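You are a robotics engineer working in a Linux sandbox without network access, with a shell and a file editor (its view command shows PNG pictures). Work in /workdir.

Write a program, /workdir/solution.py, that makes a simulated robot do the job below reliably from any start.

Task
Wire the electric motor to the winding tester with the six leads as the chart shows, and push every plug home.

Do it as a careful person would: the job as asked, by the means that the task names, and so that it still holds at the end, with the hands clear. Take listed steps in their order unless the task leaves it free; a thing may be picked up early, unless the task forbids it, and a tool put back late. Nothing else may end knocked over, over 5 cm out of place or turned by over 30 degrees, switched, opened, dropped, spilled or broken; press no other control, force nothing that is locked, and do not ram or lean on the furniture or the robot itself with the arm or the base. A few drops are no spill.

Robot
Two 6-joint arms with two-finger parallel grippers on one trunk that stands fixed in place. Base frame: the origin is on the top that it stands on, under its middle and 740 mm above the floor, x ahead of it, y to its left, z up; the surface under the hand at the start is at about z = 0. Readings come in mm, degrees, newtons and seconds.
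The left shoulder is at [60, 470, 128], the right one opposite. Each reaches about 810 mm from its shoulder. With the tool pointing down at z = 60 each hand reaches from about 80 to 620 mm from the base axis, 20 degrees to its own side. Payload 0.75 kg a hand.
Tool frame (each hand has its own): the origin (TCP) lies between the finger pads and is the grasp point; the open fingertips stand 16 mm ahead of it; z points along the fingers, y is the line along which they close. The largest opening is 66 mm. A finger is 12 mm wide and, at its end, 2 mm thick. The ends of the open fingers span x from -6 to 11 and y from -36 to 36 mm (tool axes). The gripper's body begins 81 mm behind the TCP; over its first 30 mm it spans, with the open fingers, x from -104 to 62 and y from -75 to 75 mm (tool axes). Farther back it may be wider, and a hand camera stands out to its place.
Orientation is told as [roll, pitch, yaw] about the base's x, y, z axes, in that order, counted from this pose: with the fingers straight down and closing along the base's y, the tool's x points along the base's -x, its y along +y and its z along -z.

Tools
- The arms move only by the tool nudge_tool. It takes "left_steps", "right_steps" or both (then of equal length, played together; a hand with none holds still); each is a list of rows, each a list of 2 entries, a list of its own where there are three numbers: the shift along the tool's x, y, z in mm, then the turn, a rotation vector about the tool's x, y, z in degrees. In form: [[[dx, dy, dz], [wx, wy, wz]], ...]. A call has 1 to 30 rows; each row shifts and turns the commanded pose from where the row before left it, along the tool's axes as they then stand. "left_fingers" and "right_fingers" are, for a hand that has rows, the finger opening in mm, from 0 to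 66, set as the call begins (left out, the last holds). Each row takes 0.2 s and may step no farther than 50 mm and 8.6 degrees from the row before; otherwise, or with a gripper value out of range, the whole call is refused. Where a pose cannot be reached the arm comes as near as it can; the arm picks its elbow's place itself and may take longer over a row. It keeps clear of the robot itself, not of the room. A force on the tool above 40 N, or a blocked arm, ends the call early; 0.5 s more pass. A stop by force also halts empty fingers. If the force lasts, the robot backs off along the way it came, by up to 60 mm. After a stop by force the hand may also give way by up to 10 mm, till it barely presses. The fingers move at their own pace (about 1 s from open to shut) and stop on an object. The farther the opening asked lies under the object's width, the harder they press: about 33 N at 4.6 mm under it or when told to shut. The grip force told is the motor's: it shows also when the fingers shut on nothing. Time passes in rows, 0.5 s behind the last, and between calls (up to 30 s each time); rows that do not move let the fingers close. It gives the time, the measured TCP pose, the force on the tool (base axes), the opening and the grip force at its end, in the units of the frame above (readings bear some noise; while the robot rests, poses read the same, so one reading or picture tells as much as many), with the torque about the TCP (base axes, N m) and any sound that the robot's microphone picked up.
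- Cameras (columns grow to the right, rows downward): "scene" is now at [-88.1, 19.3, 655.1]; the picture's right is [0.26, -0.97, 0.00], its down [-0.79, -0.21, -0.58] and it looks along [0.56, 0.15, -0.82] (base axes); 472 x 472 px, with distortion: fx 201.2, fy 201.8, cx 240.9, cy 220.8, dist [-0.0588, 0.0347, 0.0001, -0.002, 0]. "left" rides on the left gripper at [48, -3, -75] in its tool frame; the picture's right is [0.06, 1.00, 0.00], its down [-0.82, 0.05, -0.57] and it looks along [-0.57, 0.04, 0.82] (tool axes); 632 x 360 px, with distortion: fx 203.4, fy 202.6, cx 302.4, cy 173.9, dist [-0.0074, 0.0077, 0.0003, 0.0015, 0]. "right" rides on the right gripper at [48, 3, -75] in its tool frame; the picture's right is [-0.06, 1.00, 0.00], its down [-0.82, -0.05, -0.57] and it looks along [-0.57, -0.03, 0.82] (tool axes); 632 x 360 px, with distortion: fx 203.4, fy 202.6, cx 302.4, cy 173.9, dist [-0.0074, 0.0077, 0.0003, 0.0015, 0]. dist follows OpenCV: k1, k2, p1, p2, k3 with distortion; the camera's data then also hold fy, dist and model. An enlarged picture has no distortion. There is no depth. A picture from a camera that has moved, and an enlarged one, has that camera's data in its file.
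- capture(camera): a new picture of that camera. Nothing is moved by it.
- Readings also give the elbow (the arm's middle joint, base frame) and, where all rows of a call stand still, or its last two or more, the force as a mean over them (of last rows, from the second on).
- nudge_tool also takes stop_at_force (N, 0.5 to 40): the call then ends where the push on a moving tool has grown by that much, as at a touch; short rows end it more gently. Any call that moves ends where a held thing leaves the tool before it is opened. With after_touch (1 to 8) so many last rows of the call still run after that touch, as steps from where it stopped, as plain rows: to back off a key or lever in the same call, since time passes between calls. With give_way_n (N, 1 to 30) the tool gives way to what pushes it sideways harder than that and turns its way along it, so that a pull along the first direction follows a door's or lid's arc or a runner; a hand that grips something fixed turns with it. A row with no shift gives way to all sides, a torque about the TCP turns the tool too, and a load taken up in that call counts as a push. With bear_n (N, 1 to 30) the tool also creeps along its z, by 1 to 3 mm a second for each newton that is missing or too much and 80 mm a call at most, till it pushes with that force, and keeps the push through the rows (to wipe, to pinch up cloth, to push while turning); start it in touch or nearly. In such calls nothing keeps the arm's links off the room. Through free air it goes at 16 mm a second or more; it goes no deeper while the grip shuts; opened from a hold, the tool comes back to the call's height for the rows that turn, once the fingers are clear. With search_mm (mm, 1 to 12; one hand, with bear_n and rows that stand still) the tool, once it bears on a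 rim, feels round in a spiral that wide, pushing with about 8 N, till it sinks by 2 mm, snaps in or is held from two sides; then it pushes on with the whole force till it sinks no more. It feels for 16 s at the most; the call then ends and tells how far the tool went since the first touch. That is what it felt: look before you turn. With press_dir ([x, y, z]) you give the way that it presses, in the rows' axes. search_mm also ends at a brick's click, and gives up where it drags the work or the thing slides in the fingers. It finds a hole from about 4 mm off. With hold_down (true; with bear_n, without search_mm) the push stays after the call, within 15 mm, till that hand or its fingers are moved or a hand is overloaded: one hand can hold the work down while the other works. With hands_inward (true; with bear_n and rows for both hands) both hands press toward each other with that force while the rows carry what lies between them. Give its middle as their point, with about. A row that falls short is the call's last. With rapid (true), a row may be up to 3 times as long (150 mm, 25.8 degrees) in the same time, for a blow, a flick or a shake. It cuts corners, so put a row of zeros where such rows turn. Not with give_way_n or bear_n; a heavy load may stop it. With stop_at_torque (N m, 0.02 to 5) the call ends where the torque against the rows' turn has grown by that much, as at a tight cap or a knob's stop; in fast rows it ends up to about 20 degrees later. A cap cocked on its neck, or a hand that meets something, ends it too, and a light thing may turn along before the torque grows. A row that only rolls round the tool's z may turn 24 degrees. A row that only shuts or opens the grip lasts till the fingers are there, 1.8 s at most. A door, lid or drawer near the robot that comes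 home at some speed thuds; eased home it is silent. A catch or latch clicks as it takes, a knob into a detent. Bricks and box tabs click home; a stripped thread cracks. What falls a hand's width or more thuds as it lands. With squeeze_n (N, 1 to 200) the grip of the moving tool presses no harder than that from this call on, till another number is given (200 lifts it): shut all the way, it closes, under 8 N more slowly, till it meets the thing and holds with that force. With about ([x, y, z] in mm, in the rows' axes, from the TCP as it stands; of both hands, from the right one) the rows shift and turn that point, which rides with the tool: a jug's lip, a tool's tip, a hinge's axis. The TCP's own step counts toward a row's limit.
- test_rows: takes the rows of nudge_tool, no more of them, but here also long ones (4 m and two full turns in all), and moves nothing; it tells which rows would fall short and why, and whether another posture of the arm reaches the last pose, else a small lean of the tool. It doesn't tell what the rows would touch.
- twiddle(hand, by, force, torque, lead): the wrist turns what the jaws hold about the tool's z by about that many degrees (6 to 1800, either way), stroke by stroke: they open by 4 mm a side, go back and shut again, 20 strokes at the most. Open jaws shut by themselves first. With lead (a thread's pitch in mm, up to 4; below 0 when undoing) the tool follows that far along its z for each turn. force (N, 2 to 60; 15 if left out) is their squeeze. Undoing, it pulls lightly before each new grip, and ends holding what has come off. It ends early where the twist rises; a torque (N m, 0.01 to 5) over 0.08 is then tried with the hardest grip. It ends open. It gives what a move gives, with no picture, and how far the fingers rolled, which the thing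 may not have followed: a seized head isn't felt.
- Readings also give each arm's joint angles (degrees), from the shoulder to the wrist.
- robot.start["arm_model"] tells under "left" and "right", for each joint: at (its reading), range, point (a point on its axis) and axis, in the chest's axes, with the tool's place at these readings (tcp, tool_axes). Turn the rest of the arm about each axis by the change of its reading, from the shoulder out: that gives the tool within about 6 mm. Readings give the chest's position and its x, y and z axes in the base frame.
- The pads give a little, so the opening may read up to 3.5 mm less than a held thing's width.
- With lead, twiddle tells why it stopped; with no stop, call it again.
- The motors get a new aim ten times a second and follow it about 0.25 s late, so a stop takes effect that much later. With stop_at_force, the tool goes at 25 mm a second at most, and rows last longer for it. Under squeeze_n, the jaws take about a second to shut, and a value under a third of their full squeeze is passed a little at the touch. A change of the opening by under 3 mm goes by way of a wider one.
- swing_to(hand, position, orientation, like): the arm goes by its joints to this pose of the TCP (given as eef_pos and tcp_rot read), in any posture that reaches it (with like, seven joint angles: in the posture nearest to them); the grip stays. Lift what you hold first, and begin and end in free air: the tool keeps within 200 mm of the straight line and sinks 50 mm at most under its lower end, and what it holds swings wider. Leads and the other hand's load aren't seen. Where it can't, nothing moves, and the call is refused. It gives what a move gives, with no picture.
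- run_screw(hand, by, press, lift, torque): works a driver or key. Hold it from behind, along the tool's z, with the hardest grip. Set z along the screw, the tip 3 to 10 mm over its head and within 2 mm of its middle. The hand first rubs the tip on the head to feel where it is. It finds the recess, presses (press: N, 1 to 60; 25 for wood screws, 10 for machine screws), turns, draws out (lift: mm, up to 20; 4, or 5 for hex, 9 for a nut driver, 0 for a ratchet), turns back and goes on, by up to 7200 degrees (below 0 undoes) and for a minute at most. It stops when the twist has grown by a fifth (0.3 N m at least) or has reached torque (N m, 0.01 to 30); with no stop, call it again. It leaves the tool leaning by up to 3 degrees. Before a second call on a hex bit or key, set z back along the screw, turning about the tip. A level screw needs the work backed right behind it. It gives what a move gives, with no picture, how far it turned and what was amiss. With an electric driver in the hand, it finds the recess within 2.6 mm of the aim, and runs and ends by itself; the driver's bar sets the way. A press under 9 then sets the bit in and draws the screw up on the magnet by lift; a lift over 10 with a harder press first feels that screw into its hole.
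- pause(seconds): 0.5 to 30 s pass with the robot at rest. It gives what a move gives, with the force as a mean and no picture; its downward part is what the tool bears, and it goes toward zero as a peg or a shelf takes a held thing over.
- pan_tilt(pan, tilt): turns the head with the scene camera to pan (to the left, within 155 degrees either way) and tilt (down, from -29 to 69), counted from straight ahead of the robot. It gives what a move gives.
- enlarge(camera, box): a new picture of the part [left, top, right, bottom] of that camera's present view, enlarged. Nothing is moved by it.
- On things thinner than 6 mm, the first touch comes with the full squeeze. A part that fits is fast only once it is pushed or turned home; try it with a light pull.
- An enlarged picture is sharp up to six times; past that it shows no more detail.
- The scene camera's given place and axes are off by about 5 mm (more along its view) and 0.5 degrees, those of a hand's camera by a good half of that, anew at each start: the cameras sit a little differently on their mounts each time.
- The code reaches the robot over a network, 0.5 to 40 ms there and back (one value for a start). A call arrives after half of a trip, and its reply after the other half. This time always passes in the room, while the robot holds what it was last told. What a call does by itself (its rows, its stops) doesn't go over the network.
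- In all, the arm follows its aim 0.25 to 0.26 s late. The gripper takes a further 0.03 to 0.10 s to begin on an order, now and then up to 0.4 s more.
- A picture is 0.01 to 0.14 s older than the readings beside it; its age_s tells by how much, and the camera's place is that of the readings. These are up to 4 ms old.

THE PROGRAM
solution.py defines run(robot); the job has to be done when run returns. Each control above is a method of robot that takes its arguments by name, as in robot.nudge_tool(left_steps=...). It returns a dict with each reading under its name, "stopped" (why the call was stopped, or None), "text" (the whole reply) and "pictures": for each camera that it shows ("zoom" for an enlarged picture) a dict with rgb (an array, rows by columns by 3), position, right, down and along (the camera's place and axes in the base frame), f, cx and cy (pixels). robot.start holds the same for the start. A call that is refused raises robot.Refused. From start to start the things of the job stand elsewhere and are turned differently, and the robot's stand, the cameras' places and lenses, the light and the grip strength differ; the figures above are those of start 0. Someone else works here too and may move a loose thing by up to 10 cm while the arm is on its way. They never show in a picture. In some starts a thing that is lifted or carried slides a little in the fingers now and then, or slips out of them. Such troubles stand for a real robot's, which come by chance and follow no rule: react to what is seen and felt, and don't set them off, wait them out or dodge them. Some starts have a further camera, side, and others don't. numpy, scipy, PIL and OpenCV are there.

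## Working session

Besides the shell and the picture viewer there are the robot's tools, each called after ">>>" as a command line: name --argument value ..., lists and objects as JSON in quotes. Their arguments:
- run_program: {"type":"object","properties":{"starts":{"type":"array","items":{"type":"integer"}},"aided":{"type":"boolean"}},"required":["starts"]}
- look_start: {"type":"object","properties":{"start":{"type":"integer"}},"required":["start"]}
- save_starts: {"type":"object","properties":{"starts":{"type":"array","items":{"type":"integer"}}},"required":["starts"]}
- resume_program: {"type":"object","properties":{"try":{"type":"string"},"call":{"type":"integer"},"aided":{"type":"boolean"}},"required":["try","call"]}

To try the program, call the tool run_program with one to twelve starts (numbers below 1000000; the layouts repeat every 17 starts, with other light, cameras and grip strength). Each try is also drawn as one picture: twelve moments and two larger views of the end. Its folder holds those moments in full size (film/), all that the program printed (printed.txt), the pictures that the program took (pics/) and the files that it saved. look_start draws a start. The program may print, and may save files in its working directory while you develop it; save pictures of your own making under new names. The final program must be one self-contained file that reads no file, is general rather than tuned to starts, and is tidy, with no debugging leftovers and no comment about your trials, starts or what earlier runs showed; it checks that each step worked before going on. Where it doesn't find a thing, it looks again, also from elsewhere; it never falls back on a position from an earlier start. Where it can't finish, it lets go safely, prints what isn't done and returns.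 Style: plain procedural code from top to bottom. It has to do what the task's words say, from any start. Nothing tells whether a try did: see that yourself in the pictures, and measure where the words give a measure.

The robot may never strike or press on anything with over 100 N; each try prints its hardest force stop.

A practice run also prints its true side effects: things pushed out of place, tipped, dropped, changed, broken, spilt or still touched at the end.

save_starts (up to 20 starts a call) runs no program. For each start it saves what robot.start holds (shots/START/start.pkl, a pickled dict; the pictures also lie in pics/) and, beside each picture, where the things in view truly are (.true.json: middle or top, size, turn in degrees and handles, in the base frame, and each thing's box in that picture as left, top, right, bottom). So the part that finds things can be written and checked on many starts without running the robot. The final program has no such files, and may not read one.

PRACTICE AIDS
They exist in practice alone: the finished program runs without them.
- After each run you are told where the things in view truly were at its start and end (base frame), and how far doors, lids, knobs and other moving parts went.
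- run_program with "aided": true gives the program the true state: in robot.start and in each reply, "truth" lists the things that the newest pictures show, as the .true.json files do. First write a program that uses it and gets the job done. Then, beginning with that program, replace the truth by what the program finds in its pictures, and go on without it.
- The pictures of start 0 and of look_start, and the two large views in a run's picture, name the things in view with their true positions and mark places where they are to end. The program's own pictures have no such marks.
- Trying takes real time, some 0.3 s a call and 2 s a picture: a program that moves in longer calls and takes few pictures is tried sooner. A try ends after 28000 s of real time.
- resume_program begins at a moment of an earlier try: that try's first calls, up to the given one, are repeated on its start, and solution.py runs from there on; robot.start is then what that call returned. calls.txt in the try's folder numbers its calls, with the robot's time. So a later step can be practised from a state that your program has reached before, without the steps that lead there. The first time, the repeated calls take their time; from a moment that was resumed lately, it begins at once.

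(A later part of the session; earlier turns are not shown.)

```bash
cd /workdir && cat src/p8*.py
```

```text
# ---------------------------------------------------------------- a lead that the motor stands on

SHAFT = np.array([-98., -10, -83])      # where it is gripped, in the axes of the motor's face


def loose_plugs(arm):
    """Where the plugs lie on this arm's side, by colour, the farthest from the robot first."""
    plans = [overlook(arm, x, y) for x, y in SEARCH[arm["name"]][:2]]
    seen = {colour: max((found for plan in plans if plan for found in plugs_on_table(plan, colour, 1.)),
                        key=score_of, default=(0, UP)) for colour in COLOURS}
    print("   seen", {c: (round(float(v[0]), 2), v[1][:2].round()) for c, v in seen.items()})
    return {colour: seen[colour][1] for colour in sorted(COLOURS, key=lambda c: -seen[c][1][0] * (seen[c][0] > 0.25))}


def motor_leans():
    print("   lean", np.degrees(MOTOR["turned"][:2, 2]), MOTOR["place"], face_yaw(MOTOR))
    return MOTOR["turned"][2, 2] < np.cos(np.radians(0.85))


def neck_of(arm):
    place, axes = pose(arm)
    return place + axes @ (arm["plug"][0] - NECK * arm["plug"][1])


def grip_shaft(arm):
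    """Shut the fingers on the motor's shaft."""
    shaft = MOTOR["place"] + MOTOR["turned"] @ SHAFT
    for tilt in (45, 35, 55):
        axes = tool_axes(face_yaw(MOTOR) - 90, tilt)
        if travel(arm, inverse(arm, shaft - 50 * axes[:, 2], axes), 36):
            settle(arm, shaft - 25 * axes[:, 2], axes, TIP, axes[:, 2], 1.5)
            slide(arm, shaft, axes, 8, stop_at_force=15)
            send(arm, [], 0, rest=5)
            print("   shaft", tilt, arm["width"], pose(arm)[0] - shaft)
            return 5 < arm["width"] < 20
    return False


def raise_shaft(arm, start, height):
    """Bring the gripped shaft to a height over where it rests, the motor rocking on the far ends of its feet."""
    place, axes = start
    goal, force = place + height * (UP + 0.5 * MOTOR["turned"][:, 0]), 9. * (height > 0)
    for _ in range(4):
        q = nearest_posture(arm, goal, axes, posture(arm))
        send(arm, [aim_for(arm, q, q - posture(arm)) + strain(arm, q, np.zeros(3), force * UP)], rest=2)
        short = (goal - pose(arm)[0])[2]
        print("   raise", force, pose(arm)[0] - place, arm["force"], arm["width"])
        if short < 3 or not height:
            break
        force += 3.5


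def draw_out(arm, far_plug):
    """Draw a held lead toward the robot till it lies straight and its far plug has begun to follow."""
    corner = (MOTOR["place"] + MOTOR["turned"] @ [47, -80, 0]) * [1, 1, 0]
    leg = (neck_of(arm) - corner) * [1, 1, 0]
    length = np.linalg.norm(leg)
    bearing = max(205, 180 + np.degrees(np.arccos(min((corner[0] - 160) / (length + 50), 1))))
    spots = [corner + (length - 10) * about_z(b)[:, 0] for b in np.linspace(heading(leg) % 360, bearing, 4)[1:]]
    spots += [corner + (length + more) * about_z(bearing)[:, 0] for more in (10, 30, 50)]
    while np.linalg.norm(spots[-1] - far_plug) < 600:
        spots.append(spots[-1] + [0, -25, 0])
    for spot in spots:
        axes = tool_axes(heading(corner - spot), 15)
        place = spot + 28 * UP - axes @ (arm["plug"][0] - NECK * arm["plug"][1])
        slide(arm, place, axes, rest=1, free=False)
        print("   draw", spot, arm["force"], arm["width"], arm["reply"]["left_ft_force"], arm["reply"]["left_eef_pos"])
        if not holds(arm, NECK) or arm["force"] @ unit(corner - spot) > 22:
            break
    slide(arm, place + 20 * UP + 20 * unit(corner - spot), axes, free=False)


def free_lead(left, right, colour, far_plug):
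    """Hold the motor up by its shaft and draw a lead from under it."""
    plug = find_plug(right, colour)
    if plug is None or not take(right, plug, colour, NECK, None):
        return
    spots = free_spots(right, plug)
    if grip_shaft(left):
        start = pose(left)
        raise_shaft(left, start, 18)
        draw_out(right, far_plug)
        for height in (8, 0):
            raise_shaft(left, start, height)
    send(left, [], 36, rest=3)
    place, axes = pose(left)
    slide(left, place - 50 * axes[:, 2], axes)
    put_down(right, spots)
    park(right)


def free_motor(left, right):
    """Where the motor leans, it stands on the hindmost lead: free that."""
    for _ in range(4):
        if not motor_leans():
            break
        free_lead(left, right, *next(iter(loose_plugs(left).items())))
        look_at_face(left, MOTOR)


# ---------------------------------------------------------------- the job

# Each lead's sockets on the motor and on the tester, as the chart shows them.
CHART = dict(brown=("U1", "1"), red=("U2", "2"), black=("V1", "3"), yellow=("V2", "4"), grey=("W1", "5"), blue=("W2", "6"))
# The motor is wired from right to left, so that no plug is in the left hand's way.
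MOTOR_ORDER = ("yellow", "grey", "red", "black", "blue", "brown")


def socket_index(face, colour):
    return face["labels"].index(CHART[colour][face is TESTER])


def anchor_of(colour):
    """Where a lead leaves its plug, if one of its ends is plugged in."""
    for face in (TESTER, MOTOR):
        if colour in face["plugged"].values():
            mouth, into = socket_of(face, socket_index(face, colour))
            return mouth - 44 * into
    return None


def wire_end(arm, face, colour):
    """Put a loose plug of a lead into its socket on a face. A plug that is hard to get at is first laid elsewhere."""
    index, missed = socket_index(face, colour), 0
    for attempt in range(7):
        print("   ==", face["name"], colour, attempt)
        plug = find_plug(arm, colour)
        if plug is None:
            return False
        grip = NECK if missed == 2 or plan_grasp(arm, plug, BODY) is None else BODY
        missed = (missed + 1) % 3
        if not take(arm, plug, colour, grip, anchor_of(colour)):
            continue
        missed = 0
        if grip == BODY and see_held(arm) and carry_to(arm, face, index) and plug_in(arm, face, index):
            let_go(arm)
            face["plugged"][index] = colour
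            check_plugs(arm, face, [index])
            if index in face["plugged"]:
                return True
        else:
            put_down(arm, free_spots(arm, plug))
            if grip == BODY:
                look_at_face(arm, face)
    return False


def run(robot):
    left, right = make_arms(robot)
    if not survey(left, right):
        print("Not done: the motor or the tester was not found, so no lead is plugged in.")
        return
    free_motor(left, right)
    park(left)
    jobs = ((right, TESTER, loose_plugs(right)), (left, MOTOR, MOTOR_ORDER))
    for _ in range(3):
        for arm, face, order in jobs:
            for colour in 2 * list(order):
                if colour not in face["plugged"].values():
                    wire_end(arm, face, colour)
            park(arm)
        undone = []
        for arm, face, _ in jobs:
            loose = check_plugs(arm, face, list(face["plugged"]))
            undone += [f"{colour} at the {face['name']}" for colour in CHART
                       if colour not in face["plugged"].values() or socket_index(face, colour) in loose]
            park(arm)
        if len(TESTER["plugged"]) + len(MOTOR["plugged"]) == 12:
            break
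    print("Not plugged home: " + ", ".join(undone) if undone else "All six leads are plugged home at both ends.")
```

```bash
cd /workdir && cat src/p1*.py src/p2*.py
```

```text
"""Wire the motor to the winding tester. Lengths are in mm, angles in degrees."""
from itertools import product

import cv2
import numpy as np
from scipy.optimize import least_squares

UP = np.array([0., 0., 1.])
JOINTS = [0, 1, 3, 4, 5, 6]
LEAN = 11.31                           # of the upper arm when the shoulder reads zero
CAMERA = np.array([48., 0., -75.])     # tool frame
TIP = np.array([9.6, 0., 16.])         # leading corner of the fingertips, tool frame


# ---------------------------------------------------------------- geometry

def unit(v):
    return np.asarray(v, float) / np.linalg.norm(v)


def score_of(trial):
    return trial[0]


def turn(vector):
    return cv2.Rodrigues(np.radians(np.asarray(vector, float)))[0]


def turn_of(matrix):
    return np.degrees(cv2.Rodrigues(matrix)[0].ravel())


def about_y(angle):
    c, s = np.cos(np.radians(angle)), np.sin(np.radians(angle))
    return np.array([[c, 0, s], [0, 1, 0], [-s, 0, c]])


def about_z(angle):
    c, s = np.cos(np.radians(angle)), np.sin(np.radians(angle))
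    return np.array([[c, -s, 0], [s, c, 0], [0, 0, 1]])


def heading(v):
    return np.degrees(np.arctan2(v[1], v[0]))


def turn_onto(a, b):
    """The least turn that brings one direction onto another."""
    axis = np.cross(a, b)
    return turn(axis * np.degrees(np.arctan2(np.linalg.norm(axis), a @ b)) / (np.linalg.norm(axis) + 1e-12))


def tool_axes(yaw, tilt, lean=0.):
    """Fingers down, tilted forward along the heading yaw and leant about that heading."""
    return about_z(yaw) @ turn([lean, 0, 0]) @ about_y(180 - tilt)


def links(arm, q):
    """The tool's place and axes, and a point on and the direction of each joint's axis."""
    upper, fore, hand = arm["lengths"]
    a = about_z(q[0])
    b = a @ about_y(q[1] + q[2])
    c = b @ about_z(q[3])
    axes = c @ about_y(q[4]) @ about_z(q[5])
    elbow = arm["shoulder"] + upper * (a @ about_y(q[1] + LEAN))[:, 2]
    wrist = elbow + fore * b[:, 2]
    return (wrist + hand * axes[:, 2], axes,
            np.array([arm["shoulder"], arm["shoulder"], elbow, wrist, wrist, wrist]),
            np.array([a[:, 2], a[:, 1], a[:, 1], b[:, 2], c[:, 1], axes[:, 2]]))


def forward(arm, q):
    return links(arm, q)[:2]


def postures(arm, place, axes):
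    """The joint angles that give a pose, whatever the joints' ranges."""
    upper, fore, hand = arm["lengths"]
    d = place - hand * axes[:, 2] - arm["shoulder"]
    r = np.linalg.norm(d)
    if not 60 < r < upper + fore - 0.1:
        return []
    slope = np.degrees(np.arctan2(np.hypot(d[0], d[1]), d[2]))
    first = slope - np.degrees(np.arccos((upper**2 + r**2 - fore**2) / (2 * upper * r))) - LEAN
    second = slope + np.degrees(np.arccos((fore**2 + r**2 - upper**2) / (2 * fore * r)))
    w = (about_z(heading(d)) @ about_y(second)).T @ axes
    return [np.array([heading(d), first, second - first, heading(s * w[:2, 2]),
                      s * np.degrees(np.arccos(np.clip(w[2, 2], -1, 1))),
                      heading([-s * w[2, 0], s * w[2, 1]])]) for s in (1, -1)]


def nearest_posture(arm, place, axes, near):
    found = [near + (q - near + 180) % 360 - 180 for q in postures(arm, place, axes)]
    return min(found, key=lambda q: np.abs(q - near).sum(), default=None)


def joint_room(arm, q):
    """How far a true posture stays from the joints' ends and from a stretched wrist."""
    read = q - arm["offset"]
    return min((read - arm["range"][:, 0]).min(), (arm["range"][:, 1] - read).min(), q[4] - 15)


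def inverse(arm, place, axes, room=3.):
    found = postures(arm, place, axes)
    if not found:
        return None
    q = (found[0] - arm["offset"] + 180) % 360 - 180 + arm["offset"]
    return q if joint_room(arm, q) >= room else None


# ---------------------------------------------------------------- the arms

def make_arm(robot, name):
    model = robot.start["arm_model"][name]
    points = np.array(model["point"]) + robot.start["chest position"]
    ends = [points[1], points[3], points[5], np.add(model["tcp"], robot.start["chest position"])]
    side = 1 if name == "left" else -1
    arm = dict(robot=robot, name=name, side=side, shoulder=points[1],
               lengths=np.round(np.linalg.norm(np.diff(ends, axis=0), axis=1)),
               range=np.array(model["range"])[JOINTS], signs=np.array([-side, 1, 1, -side, 1, -side]),
               offset=np.zeros(6), mount=np.zeros(6), heard="")
    take_readings(arm, robot.start)
    arm["aim"] = aim_for(arm, arm["read"], 0)
    return arm


def take_readings(arm, reply):
    name = arm["name"]
    roll, pitch, yaw = reply[name + "_tcp_rot"]
    arm["read pose"] = (np.array(reply[name + "_eef_pos"]),
                        about_z(yaw) @ about_y(pitch) @ turn([roll, 0, 0]) @ about_y(180))
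    angles = np.array(reply[name + "_joint angles"])[JOINTS] * arm["signs"]
    finer = nearest_posture(arm, *arm["read pose"], angles)
    arm["read"] = angles if finer is None or np.abs(finer - angles).max() > 2 else finer
    arm["force"] = np.array(reply[name + "_ft_force"])
    arm["width"] = reply[name + "_grip_width"]
    arm["heard"] += str(reply.get("heard", ""))
    arm["reply"] = reply


def posture(arm):
    return arm["read"] + arm["offset"]


def pose(arm):
    return forward(arm, posture(arm))


def friction_band(arm, q):
    """By how much the aim must lead each joint, moving down and moving up, against sag and friction."""
    _, axes, points, _ = links(arm, q)
    middles = np.array([points[1:3].mean(0), points[2:4].mean(0), points[3] + 85 * axes[:, 2]])
    load = (middles - points[1]) @ about_z(q[0])[:, 0] @ [0.0078, 0.0078, 0.0088]
    return (np.array([-0.15, -0.28 - 0.28 * load, -0.74, -0.12, -0.2, -0.15]),
            np.array([0.15, 0.33 - 0.08 * load, -0.02, 0.12, 0.2, 0.15]))


def aim_for(arm, q, step):
    """The aim that leaves the arm in the true posture q after a step of its joints."""
    down, up = friction_band(arm, q)
    return q - arm["offset"] + (up + down) / 2 + np.clip(step / 0.05, -1, 1) * (up - down) / 2


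def rows_through(arm, aims):
    """Rows that carry the commanded pose through these joint aims."""
    rows = []
    for a, b in zip([arm["aim"]] + aims, aims):
        count = 1
        while True:
            poses = [forward(arm, a + (b - a) * i / count) for i in range(count + 1)]
            steps = np.array([[one[1].T @ (two[0] - one[0]), turn_of(one[1].T @ two[1])]
                              for one, two in zip(poses, poses[1:])])
            if (np.linalg.norm(steps, axis=2) < [49, 8.4]).all():
                break
            count += 1
        rows += steps.tolist()
    return rows


def send(arm, aims, fingers=None, rest=0, **options):
    """Move through joint aims. Tells whether the call ran to its end."""
    rows = rows_through(arm, aims) + [[[0, 0, 0], [0, 0, 0]]] * rest
    if fingers is not None:
        options[arm["name"] + "_fingers"] = fingers
    for i in range(0, len(rows), 30):
        reply = arm["robot"].nudge_tool(**{arm["name"] + "_steps": rows[i:i + 30]}, **options)
        take_readings(arm, reply)
        if reply["stopped"]:
            print(arm["name"], "hand:", reply["stopped"])
            arm["aim"] = arm["read"].copy()
            return False
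    arm["aim"] = aims[-1] if aims else arm["aim"]
    return True


def follow(arm, path, fingers=None, rest=0, free=True, **options):
    """Move through true postures. A miss in free air tells how far the aim is off what it is taken for."""
    aims = [aim_for(arm, q, q - last) for last, q in zip([posture(arm)] + path, path)]
    if not send(arm, aims, fingers, rest, **options):
        return False
    if free:
        arm["aim"] = arm["aim"] - 0.75 * np.clip(path[-1] - posture(arm), -2, 2)
    return True


# ---------------------------------------------------------------- pictures

def camera_of(arm, q, on_tool):
    """The hand camera's true place and axes in a true posture."""
    place, axes = forward(arm, q)
    return dict(at=place + axes @ (on_tool["at"] + arm["mount"][:3]),
                axes=axes @ turn(arm["mount"][3:]) @ on_tool["axes"])


def camera_on_tool(arm, shot):
    place, axes = arm["read pose"]
    u, _, v = np.linalg.svd(np.c_[shot["right"], shot["down"], shot["along"]])
    return dict(at=axes.T @ (shot["position"] - place), axes=axes.T @ u @ v,
                f=shot["f"], middle=np.array([shot["cx"], shot["cy"]]))


def project(pic, points):
    c = (points - pic["at"]) @ pic["axes"]
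    return c[..., :2] / np.maximum(c[..., 2:], 1.) * pic["f"] + pic["middle"]


def scale_at(pic, point):
    return pic["f"] / max((point - pic["at"]) @ pic["axes"][:, 2], 1.)


def picture(arm, target, half_width):
    """An enlarged picture that shows half_width to either side of a place."""
    view = dict(arm["lens"], **camera_of(arm, posture(arm), arm["lens"]))
    size = arm["frame"]
    half = np.clip(half_width * scale_at(view, target), size[0] / 12, size[0] / 2) * size / size[0]
    middle = np.clip(project(view, target), half, size - half)
    box = [int(v) for v in np.r_[middle - half, middle + half]]
    shot = arm["robot"].enlarge(camera=arm["name"], box=box)["pictures"]["zoom"]
    lens = dict(camera_on_tool(arm, shot), at=arm["lens"]["at"], axes=arm["lens"]["axes"])
    return dict(lens, **camera_of(arm, posture(arm), lens), image=shot["rgb"].astype(np.float32))


def sample(image, pixels, fill):
    pixels = pixels.astype(np.float32)
    return cv2.remap(image, pixels[..., 0], pixels[..., 1], cv2.INTER_LINEAR, borderValue=(fill,) * 3)


def plane_view(pic, middle, right, down, size, scale, image=None):
    """The picture laid onto a plane, and the place of its first pixel."""
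    width, height = int(size[0] * scale), int(size[1] * scale)
    corner = middle - (right * (width - 1) + down * (height - 1)) / 2 / scale
    lens = np.array([[pic["f"], 0, pic["middle"][0]], [0, pic["f"], pic["middle"][1]], [0, 0, 1]])
    mapping = lens @ pic["axes"].T @ np.c_[right / scale, down / scale, corner - pic["at"]]
    return cv2.warpPerspective(pic["image"] if image is None else image, mapping, (width, height),
                               flags=cv2.INTER_LINEAR | cv2.WARP_INVERSE_MAP), corner


def find_edges(pic, pixels, normals, gap, reach, contrast):
    """Offsets along the outward normals to edges whose log(inside / outside) is like contrast."""
    n, g = int(np.ceil(2 * reach)), max(2, round(2 * gap))
    t = np.arange(-n - 2 * g, n + 2 * g + 1) / 2
    lines = sample(pic["image"], pixels[:, None] + normals[:, None] * t[:, None], -1e6)
    lines = cv2.blur(lines, (g | 1, 1))
    inside, outside = lines[:, g:-3 * g], lines[:, 3 * g:-g]
    ratio = np.log(np.maximum(inside, 0) + 8) - np.log(np.maximum(outside, 0) + 8)
    size = np.linalg.norm(contrast, axis=1)[:, None]
    along = np.einsum("ijk,ik->ij", ratio, contrast) / size
    across = np.sqrt(np.maximum((ratio**2).sum(2) - along**2, 0))
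    alike = ((np.minimum(inside, outside).min(2) >= 0) & (along > 0.35 * size)
             & (along < 1.7 * size + 0.1) & (across < 0.12 + 0.3 * along))
    slope = np.einsum("ijk,ik->ij", lines[:, 2 * g - 1:-2 * g - 1] - lines[:, 2 * g + 1:1 - 2 * g], contrast)
    score = np.where(alike, slope * np.exp(-0.5 * (t[2 * g:-2 * g] / reach)**2), 0)
    best, rows = np.clip(score.argmax(1), 1, 2 * n - 1), np.arange(len(pixels))
    a, b, c = slope[rows, best - 1], slope[rows, best], slope[rows, best + 1]
    found = (score[rows, best] > 0) & (b >= 0.97 * np.maximum(a, c))
    return t[best + 2 * g] + 0.25 * np.clip((a - c) / np.minimum(a - 2 * b + c, -1e-6), -2, 2), found


def pose_step(pic, points, normals, offsets, found, pivot, tolerance, stiffness, pull):
    """The shift and turn about pivot that best bring model points onto their edges, and which agree."""
    pixels = project(pic, points)
    moves = list(np.eye(3)) + [np.radians(np.cross(e, points - pivot)) for e in np.eye(3)]
    slopes = np.array([((project(pic, points + m / 100) - pixels) * normals).sum(1) * 100 for m in moves]).T
    step = np.zeros(6)
    for width in tolerance * np.array([4, 2, 1, 1]):
        weights = found / (1 + ((offsets - slopes @ step) / width)**2)**2
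        step = np.linalg.solve(slopes.T @ (slopes * weights[:, None]) + stiffness,
                               slopes.T @ (weights * offsets) + stiffness @ pull)
    return step, found & (np.abs(offsets - slopes @ step) < tolerance)


def fit_outline(pic, outline, place, axes, reaches, stiffness):
    """Fit a model's edges (points, directions with the inside on their left, contrasts) to a picture."""
    points, directions, contrast = outline
    total = np.zeros(6)
    for reach in reaches:
        world, scale = place + points @ axes.T, scale_at(pic, place)
        pixels = project(pic, world)
        along = project(pic, world + 0.1 * directions @ axes.T) - pixels
        normals = np.c_[-along[:, 1], along[:, 0]] / (np.linalg.norm(along, axis=1)[:, None] + 1e-9)
        offsets, found = find_edges(pic, pixels, normals, max(1.5, 0.6 * scale), max(2, reach * scale), contrast)
        step, agree = pose_step(pic, world, normals, offsets, found, place, max(0.7, reach * scale / 4),
                                np.diag(np.repeat(stiffness, 3)), -total)
        place, axes, total = place + step[:3], turn(step[3:]) @ axes, total + step
    return place, axes, agree


# ---------------------------------------------------------------- the two faces with sockets

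# A face's axes are right, up and out; its colours are as seen in plain light.
TESTER = dict(name="tester", labels="1 2 3 4 5 6".split(), label_at=25, radius=12., height=43., unrest=(0.5, 0.3, 0.3),
              sockets=np.array([[37. * (i - 2.5), 0, 0] for i in range(6)]), border=(-114, 114, -35, 59),
              axes=np.array([[0., 0, -1], [-1, 0, 0], [0, 1, 0]]), ground=(125, 125, 113), rim=(45, 70, 90),
              plugged={}, discs=[(78, 48, 35), (128, 28, 25), (32, 32, 32), (138, 112, 18), (97, 100, 103), (28, 55, 108)],
              far=(450, 35, 40), views=[(270, 38, 15), (300, 45, -15), (330, 30, 40)],
              rolls=(-15, -22, -8, -30, 0, -38, 10, -45), push=16)
MOTOR = dict(name="motor", labels="W2 U2 V2 U1 V1 W1".split(), label_at=-19, radius=8.5, height=146., unrest=(0.7, 0.7, 2),
             sockets=np.array([[u, v, 0.] for v in (23, -23) for u in (-38, 0, 38)]), border=(-58, 58, -56, 40),
             axes=np.array([[0., 1, 0], [-1, 0, 0], [0, 0, 1]]), ground=(205, 203, 180), rim=(75, 110, 135),
             plugged={}, discs=[(48, 52, 52)] * 6,
             far=(400, 25, -45), views=[(220, 25, -60), (230, 30, -10), (260, 10, -85)],
             rolls=(110, 120, 100, 130, 90, 140), push=28)


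def face_template(face, scale):
    left, right, bottom, top = face["border"]
    image = np.full((4 * (top - bottom + 8), 4 * (right - left + 8), 3), face["rim"], np.uint8)
    image[16:-16, 16:-16] = face["ground"]
    for (u, v, _), colour, label in zip(face["sockets"], face["discs"], face["labels"]):
        x, y = int(4 * (u - left + 4)), int(4 * (top - v + 4))
        cv2.circle(image, (x, y), int(4 * face["radius"]), colour, -1)
        (width, height), _ = cv2.getTextSize(label, 0, 2.4, 8)
        cv2.putText(image, label, (x - width // 2, y - 4 * face["label_at"] + height // 2 - 3), 0, 2.4, (40,) * 3, 8)
    image = cv2.resize(image.astype(np.float32), None, fx=scale / 4, fy=scale / 4, interpolation=cv2.INTER_AREA)
    return cv2.GaussianBlur(image, (0, 0), 1.5 * scale)


def circle_outline(middle, radius, contrast, count=36):
    a = np.arange(count) * 2 * np.pi / count
    ring = np.c_[np.cos(a), np.sin(a), 0 * a]
    return middle + radius * ring, np.cross(UP, ring), np.tile(contrast, (count, 1))


def line_outline(start, end, contrast, count=24):
    return (np.linspace(start, end, count + 2)[1:-1], np.tile(unit(np.subtract(end, start)), (count, 1)),
            np.tile(contrast, (count, 1)))


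def joined(outlines):
    return [np.vstack(part) for part in zip(*outlines)]


def face_outline(face):
    left, right, bottom, top = face["border"]
    corners = [(left, bottom, 0), (left, top, 0), (right, top, 0), (right, bottom, 0)]
    return joined([circle_outline(socket, face["radius"], np.log(np.divide(colour, face["ground"])))
                   for socket, colour in zip(face["sockets"], face["discs"])]
                  + [line_outline(corners[i - 1], corners[i], np.log(np.divide(face["rim"], face["ground"])))
                     for i in range(4)])


def find_face(pic, face, guess, needed=0.7, spread=30):
    """Search for a face round a guessed place. Gives its place and axes, or None."""
    scale, trials = 0.4, []
    template = face_template(face, scale)
    image = cv2.GaussianBlur(pic["image"], (0, 0), 1.2 * scale_at(pic, guess))
    for yaw in range(-spread, spread + 1, 6):
        axes = about_z(yaw) @ face.get("turned", face["axes"])
        for far in 1.05**np.arange(-7, 8):
            view, corner = plane_view(pic, pic["at"] + (guess - pic["at"]) * far, axes[:, 0], -axes[:, 1],
                                      (520, 380), scale, image)
            _, score, _, (x, y) = cv2.minMaxLoc(cv2.matchTemplate(view, template, cv2.TM_CCOEFF_NORMED))
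            shift = [x / scale + 4 - face["border"][0], -y / scale - 4 - face["border"][3], 0]
            trials.append((score, corner + axes @ shift, axes))
    for _, place, axes in sorted(trials, key=score_of, reverse=True)[:6]:
        place, axes, agree = fit_outline(pic, face_outline(face), place, axes, (6, 6, 4, 3, 2, 1.2, 1.2), (0.01, 0.05))
        if agree.mean() > needed:
            return place, axes
    return None
```

```bash
cd /workdir && cat src/p3*.py src/p4*.py
```

```text
# ---------------------------------------------------------------- calibration

def face_marks(face, place, axes):
    left, right, bottom, top = face["border"]
    corners = [(u, v, 0) for u in (left, right) for v in (bottom, top)]
    return place + np.vstack([face["sockets"], corners]) @ axes.T


def sighting(arm, pic, face, place, axes):
    """What a picture of a face tells: the pixels of its marks in one posture."""
    return dict(arm=arm, face=face, read=arm["read"].copy(), f=pic["f"], middle=pic["middle"],
                pixels=project(pic, face_marks(face, place, axes)))


def sighting_miss(seen, wobble=0.):
    arm, face = seen["arm"], seen["face"]
    view = dict(seen, **camera_of(arm, seen["read"] + arm["offset"] + wobble, arm["lens"]))
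    return (project(view, face_marks(face, face["place"], face["turned"])) - seen["pixels"]).ravel()


def calibrate(arms, sightings):
    """Fit the joints' offsets, the cameras' mounts and the faces' poses to all sightings."""
    weights = []
    for seen in sightings:
        slopes = np.array([sighting_miss(seen, w) - sighting_miss(seen)
                           for w in np.diag([0.05, 0.07, 0.07, 0.15, 0.15, 0.15])])
        weights.append(np.linalg.inv(np.linalg.cholesky(slopes.T @ slopes + 0.2**2 * np.eye(slopes.shape[1]))))

    def misses(x):
        found = []
        for arm, part in zip(arms, x[:24].reshape(2, 12)):
            arm["offset"], arm["mount"] = part[:6].copy(), part[6:].copy()
            found.append(part / [2, 0.7, 0.7, 4, 3, 3, 3.5, 3.5, 3.5, 0.3, 0.3, 0.3])
        for face, part in zip((MOTOR, TESTER), x[24:].reshape(2, 6)):
            face["place"], face["turned"] = part[:3].copy(), about_z(part[5]) @ turn([*part[3:5], 0]) @ face["axes"]
            found.append(np.r_[part[2] - face["height"] - 0.8 * np.hypot(*part[3:5]), part[3:5]] / face["unrest"])
        return np.concatenate(found + [w @ sighting_miss(seen) for w, seen in zip(weights, sightings)])

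    start = np.concatenate([np.r_[arm["offset"], arm["mount"]] for arm in arms]
                           + [np.r_[face["place"], 0.1, 0.1, face_yaw(face)] for face in (MOTOR, TESTER)])
    return np.std(misses(least_squares(misses, start, max_nfev=20).x))


def face_yaw(face):
    return heading(face["turned"][:, 0]) + 90


def view_posture(arm, target, distance, tilt, yaw):
    """A posture that shows the target in the part of the picture that the fingers leave free."""
    axes = tool_axes(yaw, tilt)
    return inverse(arm, target - distance * axes @ about_y(-9)[:, 2] - axes @ CAMERA, axes)


def sight_face(arm, face, target, distance, tilt, yaw, half_width, spread=30):
    if not travel(arm, view_posture(arm, target, distance, tilt, yaw)):
        return []
    pic = picture(arm, target, half_width)
    found = find_face(pic, face, target, 0.6 if face["plugged"] else 0.7, spread)
    if found is None:
        return []
    face["place"], face["turned"] = found
    return [sighting(arm, pic, face, *found)]


def seek_face(arm, face, middle):
    """Look for a face from afar, round a place on the table."""
    for shift in ((0, 0), (-90, 0), (0, 110), (0, -110), (70, 0), (-90, 110), (-90, -110)):
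        found = sight_face(arm, face, np.r_[np.add(middle, shift), face["height"]], *face["far"], 300, 72)
        if found:
            return found
    return []


def park(arm):
    return travel(arm, inverse(arm, np.array([270., 420 * arm["side"], 320]), tool_axes(-20 * arm["side"], 0)))


# For each arm: where its face is first sought, then views of that face and of the other one.
SURVEY = dict(left=((470, 180), [(230, 45, 5), (240, 25, -85), (240, 20, -25), (220, 30, 30), (220, 10, -60)],
                    [(380, 35, -35), (330, 40, -25), (400, 30, -15)]),
              right=((410, -50), [(280, 50, 35), (300, 45, -10), (330, 30, 15), (300, 40, 55)],
                     [(330, 45, 55), (380, 50, 60), (420, 45, 50)]))


def survey(left, right):
    """Find the motor and the tester, and calibrate both arms on them."""
    sightings = []
    park(right)
    for arm, own, other in ((left, MOTOR, TESTER), (right, TESTER, MOTOR)):
        middle, own_views, other_views = SURVEY[arm["name"]]
        found = seek_face(arm, own, middle)
        if not found:
            return False
        for face, views, wanted in ((own, own_views, 4), (other, other_views, 5)):
            for view in views:
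                if len(found) < wanted:
                    target = np.r_[face.get("place", own["place"] + [-65, -245, 0])[:2], face["height"]]
                    found += sight_face(arm, face, target, *view, 150 if face is MOTOR else 200)
        sightings += found
        park(arm)
    miss = calibrate([left, right], sightings)
    print("   calibration", len(sightings), miss)
    note_surroundings()
    return True


def make_arms(robot):
    arms = make_arm(robot, "left"), make_arm(robot, "right")
    for arm in arms:
        shot = robot.start["pictures"][arm["name"]]
        arm["lens"], arm["frame"] = camera_on_tool(arm, shot), np.array(shot["rgb"].shape[1::-1], float)
    return arms


# ---------------------------------------------------------------- keeping clear

def box_points(xs, ys, zs, step=16):
    grids = [np.linspace(a, b, int(np.ceil(abs(b - a) / step)) + 1) for a, b in (xs, ys, zs)]
    return np.array(np.meshgrid(*grids)).reshape(3, -1).T


HAND = np.vstack([box_points((-25, 18), (-75, 75), (-98, -72)), box_points((-65, 12), (-28, 28), (-140, -108)),
                  box_points((-112, -65), (-21, 21), (-138, -97)), box_points((38, 62), (-8, 8), (-90, -70)),
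                  box_points((-30, 30), (-35, 35), (-220, -140), 30)])
FINGER = np.array([(x, y, z) for z, xs, thick in ((16, (0, 9.6), 2), (2, (-6, 14), 7), (-18, (-14, 20), 13),
                                                  (-40, (-24, 27), 20), (-60, (-22, 22), 20))
                   for x in xs for y in (0, thick)])
# Boxes round the devices, in their faces' axes: left, right, bottom, top, back, front.
BULK = [(TESTER, (-120, 120, -43, 67, -110, 0)), (MOTOR, (-62, 62, -60, 44, -40, 0)),
        (MOTOR, (-78, 105, -72, 52, -146, -45)), (MOTOR, (-78, 105, -52, 32, -146, -21)),
        (MOTOR, (-106, -78, -17, -3, -90, -76))]
ROOM = dict(place=np.zeros(3), turned=np.eye(3))
SURROUNDINGS = [(ROOM, (-500, 1000, 578, 1000, 0, 1000))]      # the nearest that the side wall can be
LEAD = 470.                            # how far apart a lead's plugs may be taken
AMPLE = np.array([25., 80, 0, 0])      # the room that a hand should have on its way


def note_surroundings():
    """Put boxes round the side wall, the chart and the poster, which belong to the motor's workplace."""
    x, y, _ = MOTOR["place"]
    SURROUNDINGS[:] = [(ROOM, box) for box in ((-500, 1000, max(578, y + 390), 1000, 0, 1000),
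                                               (x + 80, 1000, y - 500, y + 70, 0, 450),
                                               (x - 40, 1000, -1000, y - 660, 0, 450))]


def hand_points(opening):
    finger = FINGER + [0, opening / 2, 0]
    return np.vstack([HAND, finger, finger * [1, -1, 1]])


def plugged_bulk(length):
    return [(face, (u - 7, u + 7, v - 7, v + 7, 0, length))
            for face in (TESTER, MOTOR) for u, v, _ in face["sockets"][list(face["plugged"])]]


def room_at(points, bulk):
    """The least distance from these points to the boxes."""
    least = np.inf
    for face, box in bulk:
        if "place" not in face:
            continue
        local = (points - face["place"]) @ face["turned"]
        beyond = np.maximum(np.array(box[::2]) - local, local - box[1::2])
        least = min(least, (np.linalg.norm(np.maximum(beyond, 0), axis=1) + np.minimum(beyond.max(1), 0)).min())
    return least


def hand_room(place, axes, opening):
    """How far the hand stays from the devices, the plugs in them and the surroundings."""
    return room_at(place + hand_points(opening) @ axes.T, BULK + SURROUNDINGS + plugged_bulk(50))


def arm_room(arm, q):
    """How far the arm's links stay from the devices and the surroundings."""
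    elbow, wrist = links(arm, q)[2][2:4]
    bend = arm["shoulder"] + 300 * (about_z(q[0]) @ about_y(q[1]))[:, 2]
    return min(room_at(bend[None], SURROUNDINGS) - 58, room_at(np.linspace(elbow, wrist, 6), BULK + SURROUNDINGS) - 42)


def reachable(arm, place, axes, opening, margin):
    """Whether the arm can take a pose and leave a margin round the hand."""
    q = inverse(arm, place, axes, 4)
    return q is not None and arm_room(arm, q) > 0 and hand_room(place, axes, opening) > margin


def room(arm, q, opening):
    """The room round the hand and a plug in it, their height, the room round the arm and the slack of a fixed lead."""
    place, axes = forward(arm, q)
    points, slack = hand_points(opening), LEAD
    if "plug" in arm:
        tip, way = arm["plug"]
        points = np.vstack([points, tip, tip - 62 * way])
        if arm["anchor"] is not None:
            slack = LEAD - np.linalg.norm(place + axes @ points[-1] - arm["anchor"])
    points = place + points @ axes.T
    return np.array([room_at(points, BULK + SURROUNDINGS + plugged_bulk(50)), points[:, 2].min(), arm_room(arm, q), slack])


def straight(arm, start, goal, step=25):
    """Postures along the straight line between two postures."""
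    (a, a_axes), (b, b_axes) = forward(arm, start), forward(arm, goal)
    whole = turn_of(b_axes @ a_axes.T)
    count, path = int(max(np.linalg.norm(b - a) / step, np.linalg.norm(whole) / 8)) + 1, [start]
    for part in np.arange(1, count + 1) / count:
        path.append(nearest_posture(arm, a + part * (b - a), turn(part * whole) @ a_axes, path[-1]))
    return path[1:]


def narrowness(arm, path, opening, wanted, least):
    """What it costs that a path has less room than wanted. Less than the least isn't allowed."""
    rooms = np.min([room(arm, q, opening) for q in path], 0)
    return np.maximum(wanted - rooms, 0) @ [30, 8, 30, 30] if (rooms >= least).all() else np.inf


def ways_out(arm, q, opening, least):
    """Straight paths up and away from a posture, each with its cost."""
    place, axes = forward(arm, q)
    wanted, asides = np.minimum(AMPLE, room(arm, q, opening) - 2), [(0, 0, 0), (-70, 0, 0)]
    if "plug" in arm and arm["anchor"] is not None:
        asides += [(0, far * np.sign(arm["anchor"][1] - place[1]), 0) for far in (60, 130)]
    found = [(0, [q])]
    for up, aside in product((25, 50, 90, 150, 230), asides):
        end = nearest_posture(arm, place + up * UP + aside, axes, q)
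        if end is not None and joint_room(arm, end) >= min(0, joint_room(arm, q)):
            path = straight(arm, q, end, 35)
            found.append((up + np.linalg.norm(aside) + narrowness(arm, path, opening, wanted, least), [q] + path))
    return found


def route(arm, goal, opening):
    """The way up, across and down that best keeps clear of things, passes over the leads and stretches none."""
    ends = [room(arm, q, opening) for q in (posture(arm), goal)]
    if (ends[1] < (0, 0, 0, -25)).any():
        return None
    least, best = np.minimum((4, 5, 0, -10), np.min(ends, 0) - 2), (np.inf, None)
    pairs = product(*(ways_out(arm, q, opening, least) for q in (posture(arm), goal)))
    for cost, up, down in sorted(((a + b, up, down) for (a, up), (b, down) in pairs), key=score_of)[:150]:
        if cost >= best[0]:
            break
        across = np.linspace(up[-1], down[-1], int(np.abs(up[-1] - down[-1]).max() / 3.5) + 2)
        best = min(best, (cost + narrowness(arm, across, opening, AMPLE, least), up[1:] + down[::-1]), key=score_of)
    return best[1]


def travel(arm, goal, fingers=None):
    path = None if goal is None else route(arm, goal, fingers or arm["width"])
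    return path is not None and follow(arm, path, fingers, rest=1)


def slide(arm, place, axes, step=20, **options):
    """Move the tool along a straight line."""
    goal = nearest_posture(arm, place, axes, posture(arm))
    return goal is not None and follow(arm, straight(arm, posture(arm), goal, step), **options)


def settle(arm, place, axes, point, way, tolerance):
    """Slide to a pose until a point of the tool is on its line along way, correcting what friction leaves."""
    for _ in range(4):
        if not slide(arm, place, axes):
            return False
        now, now_axes = pose(arm)
        if np.linalg.norm(np.cross(now + now_axes @ point - place - axes @ point, way)) < tolerance:
            break
    return True
```

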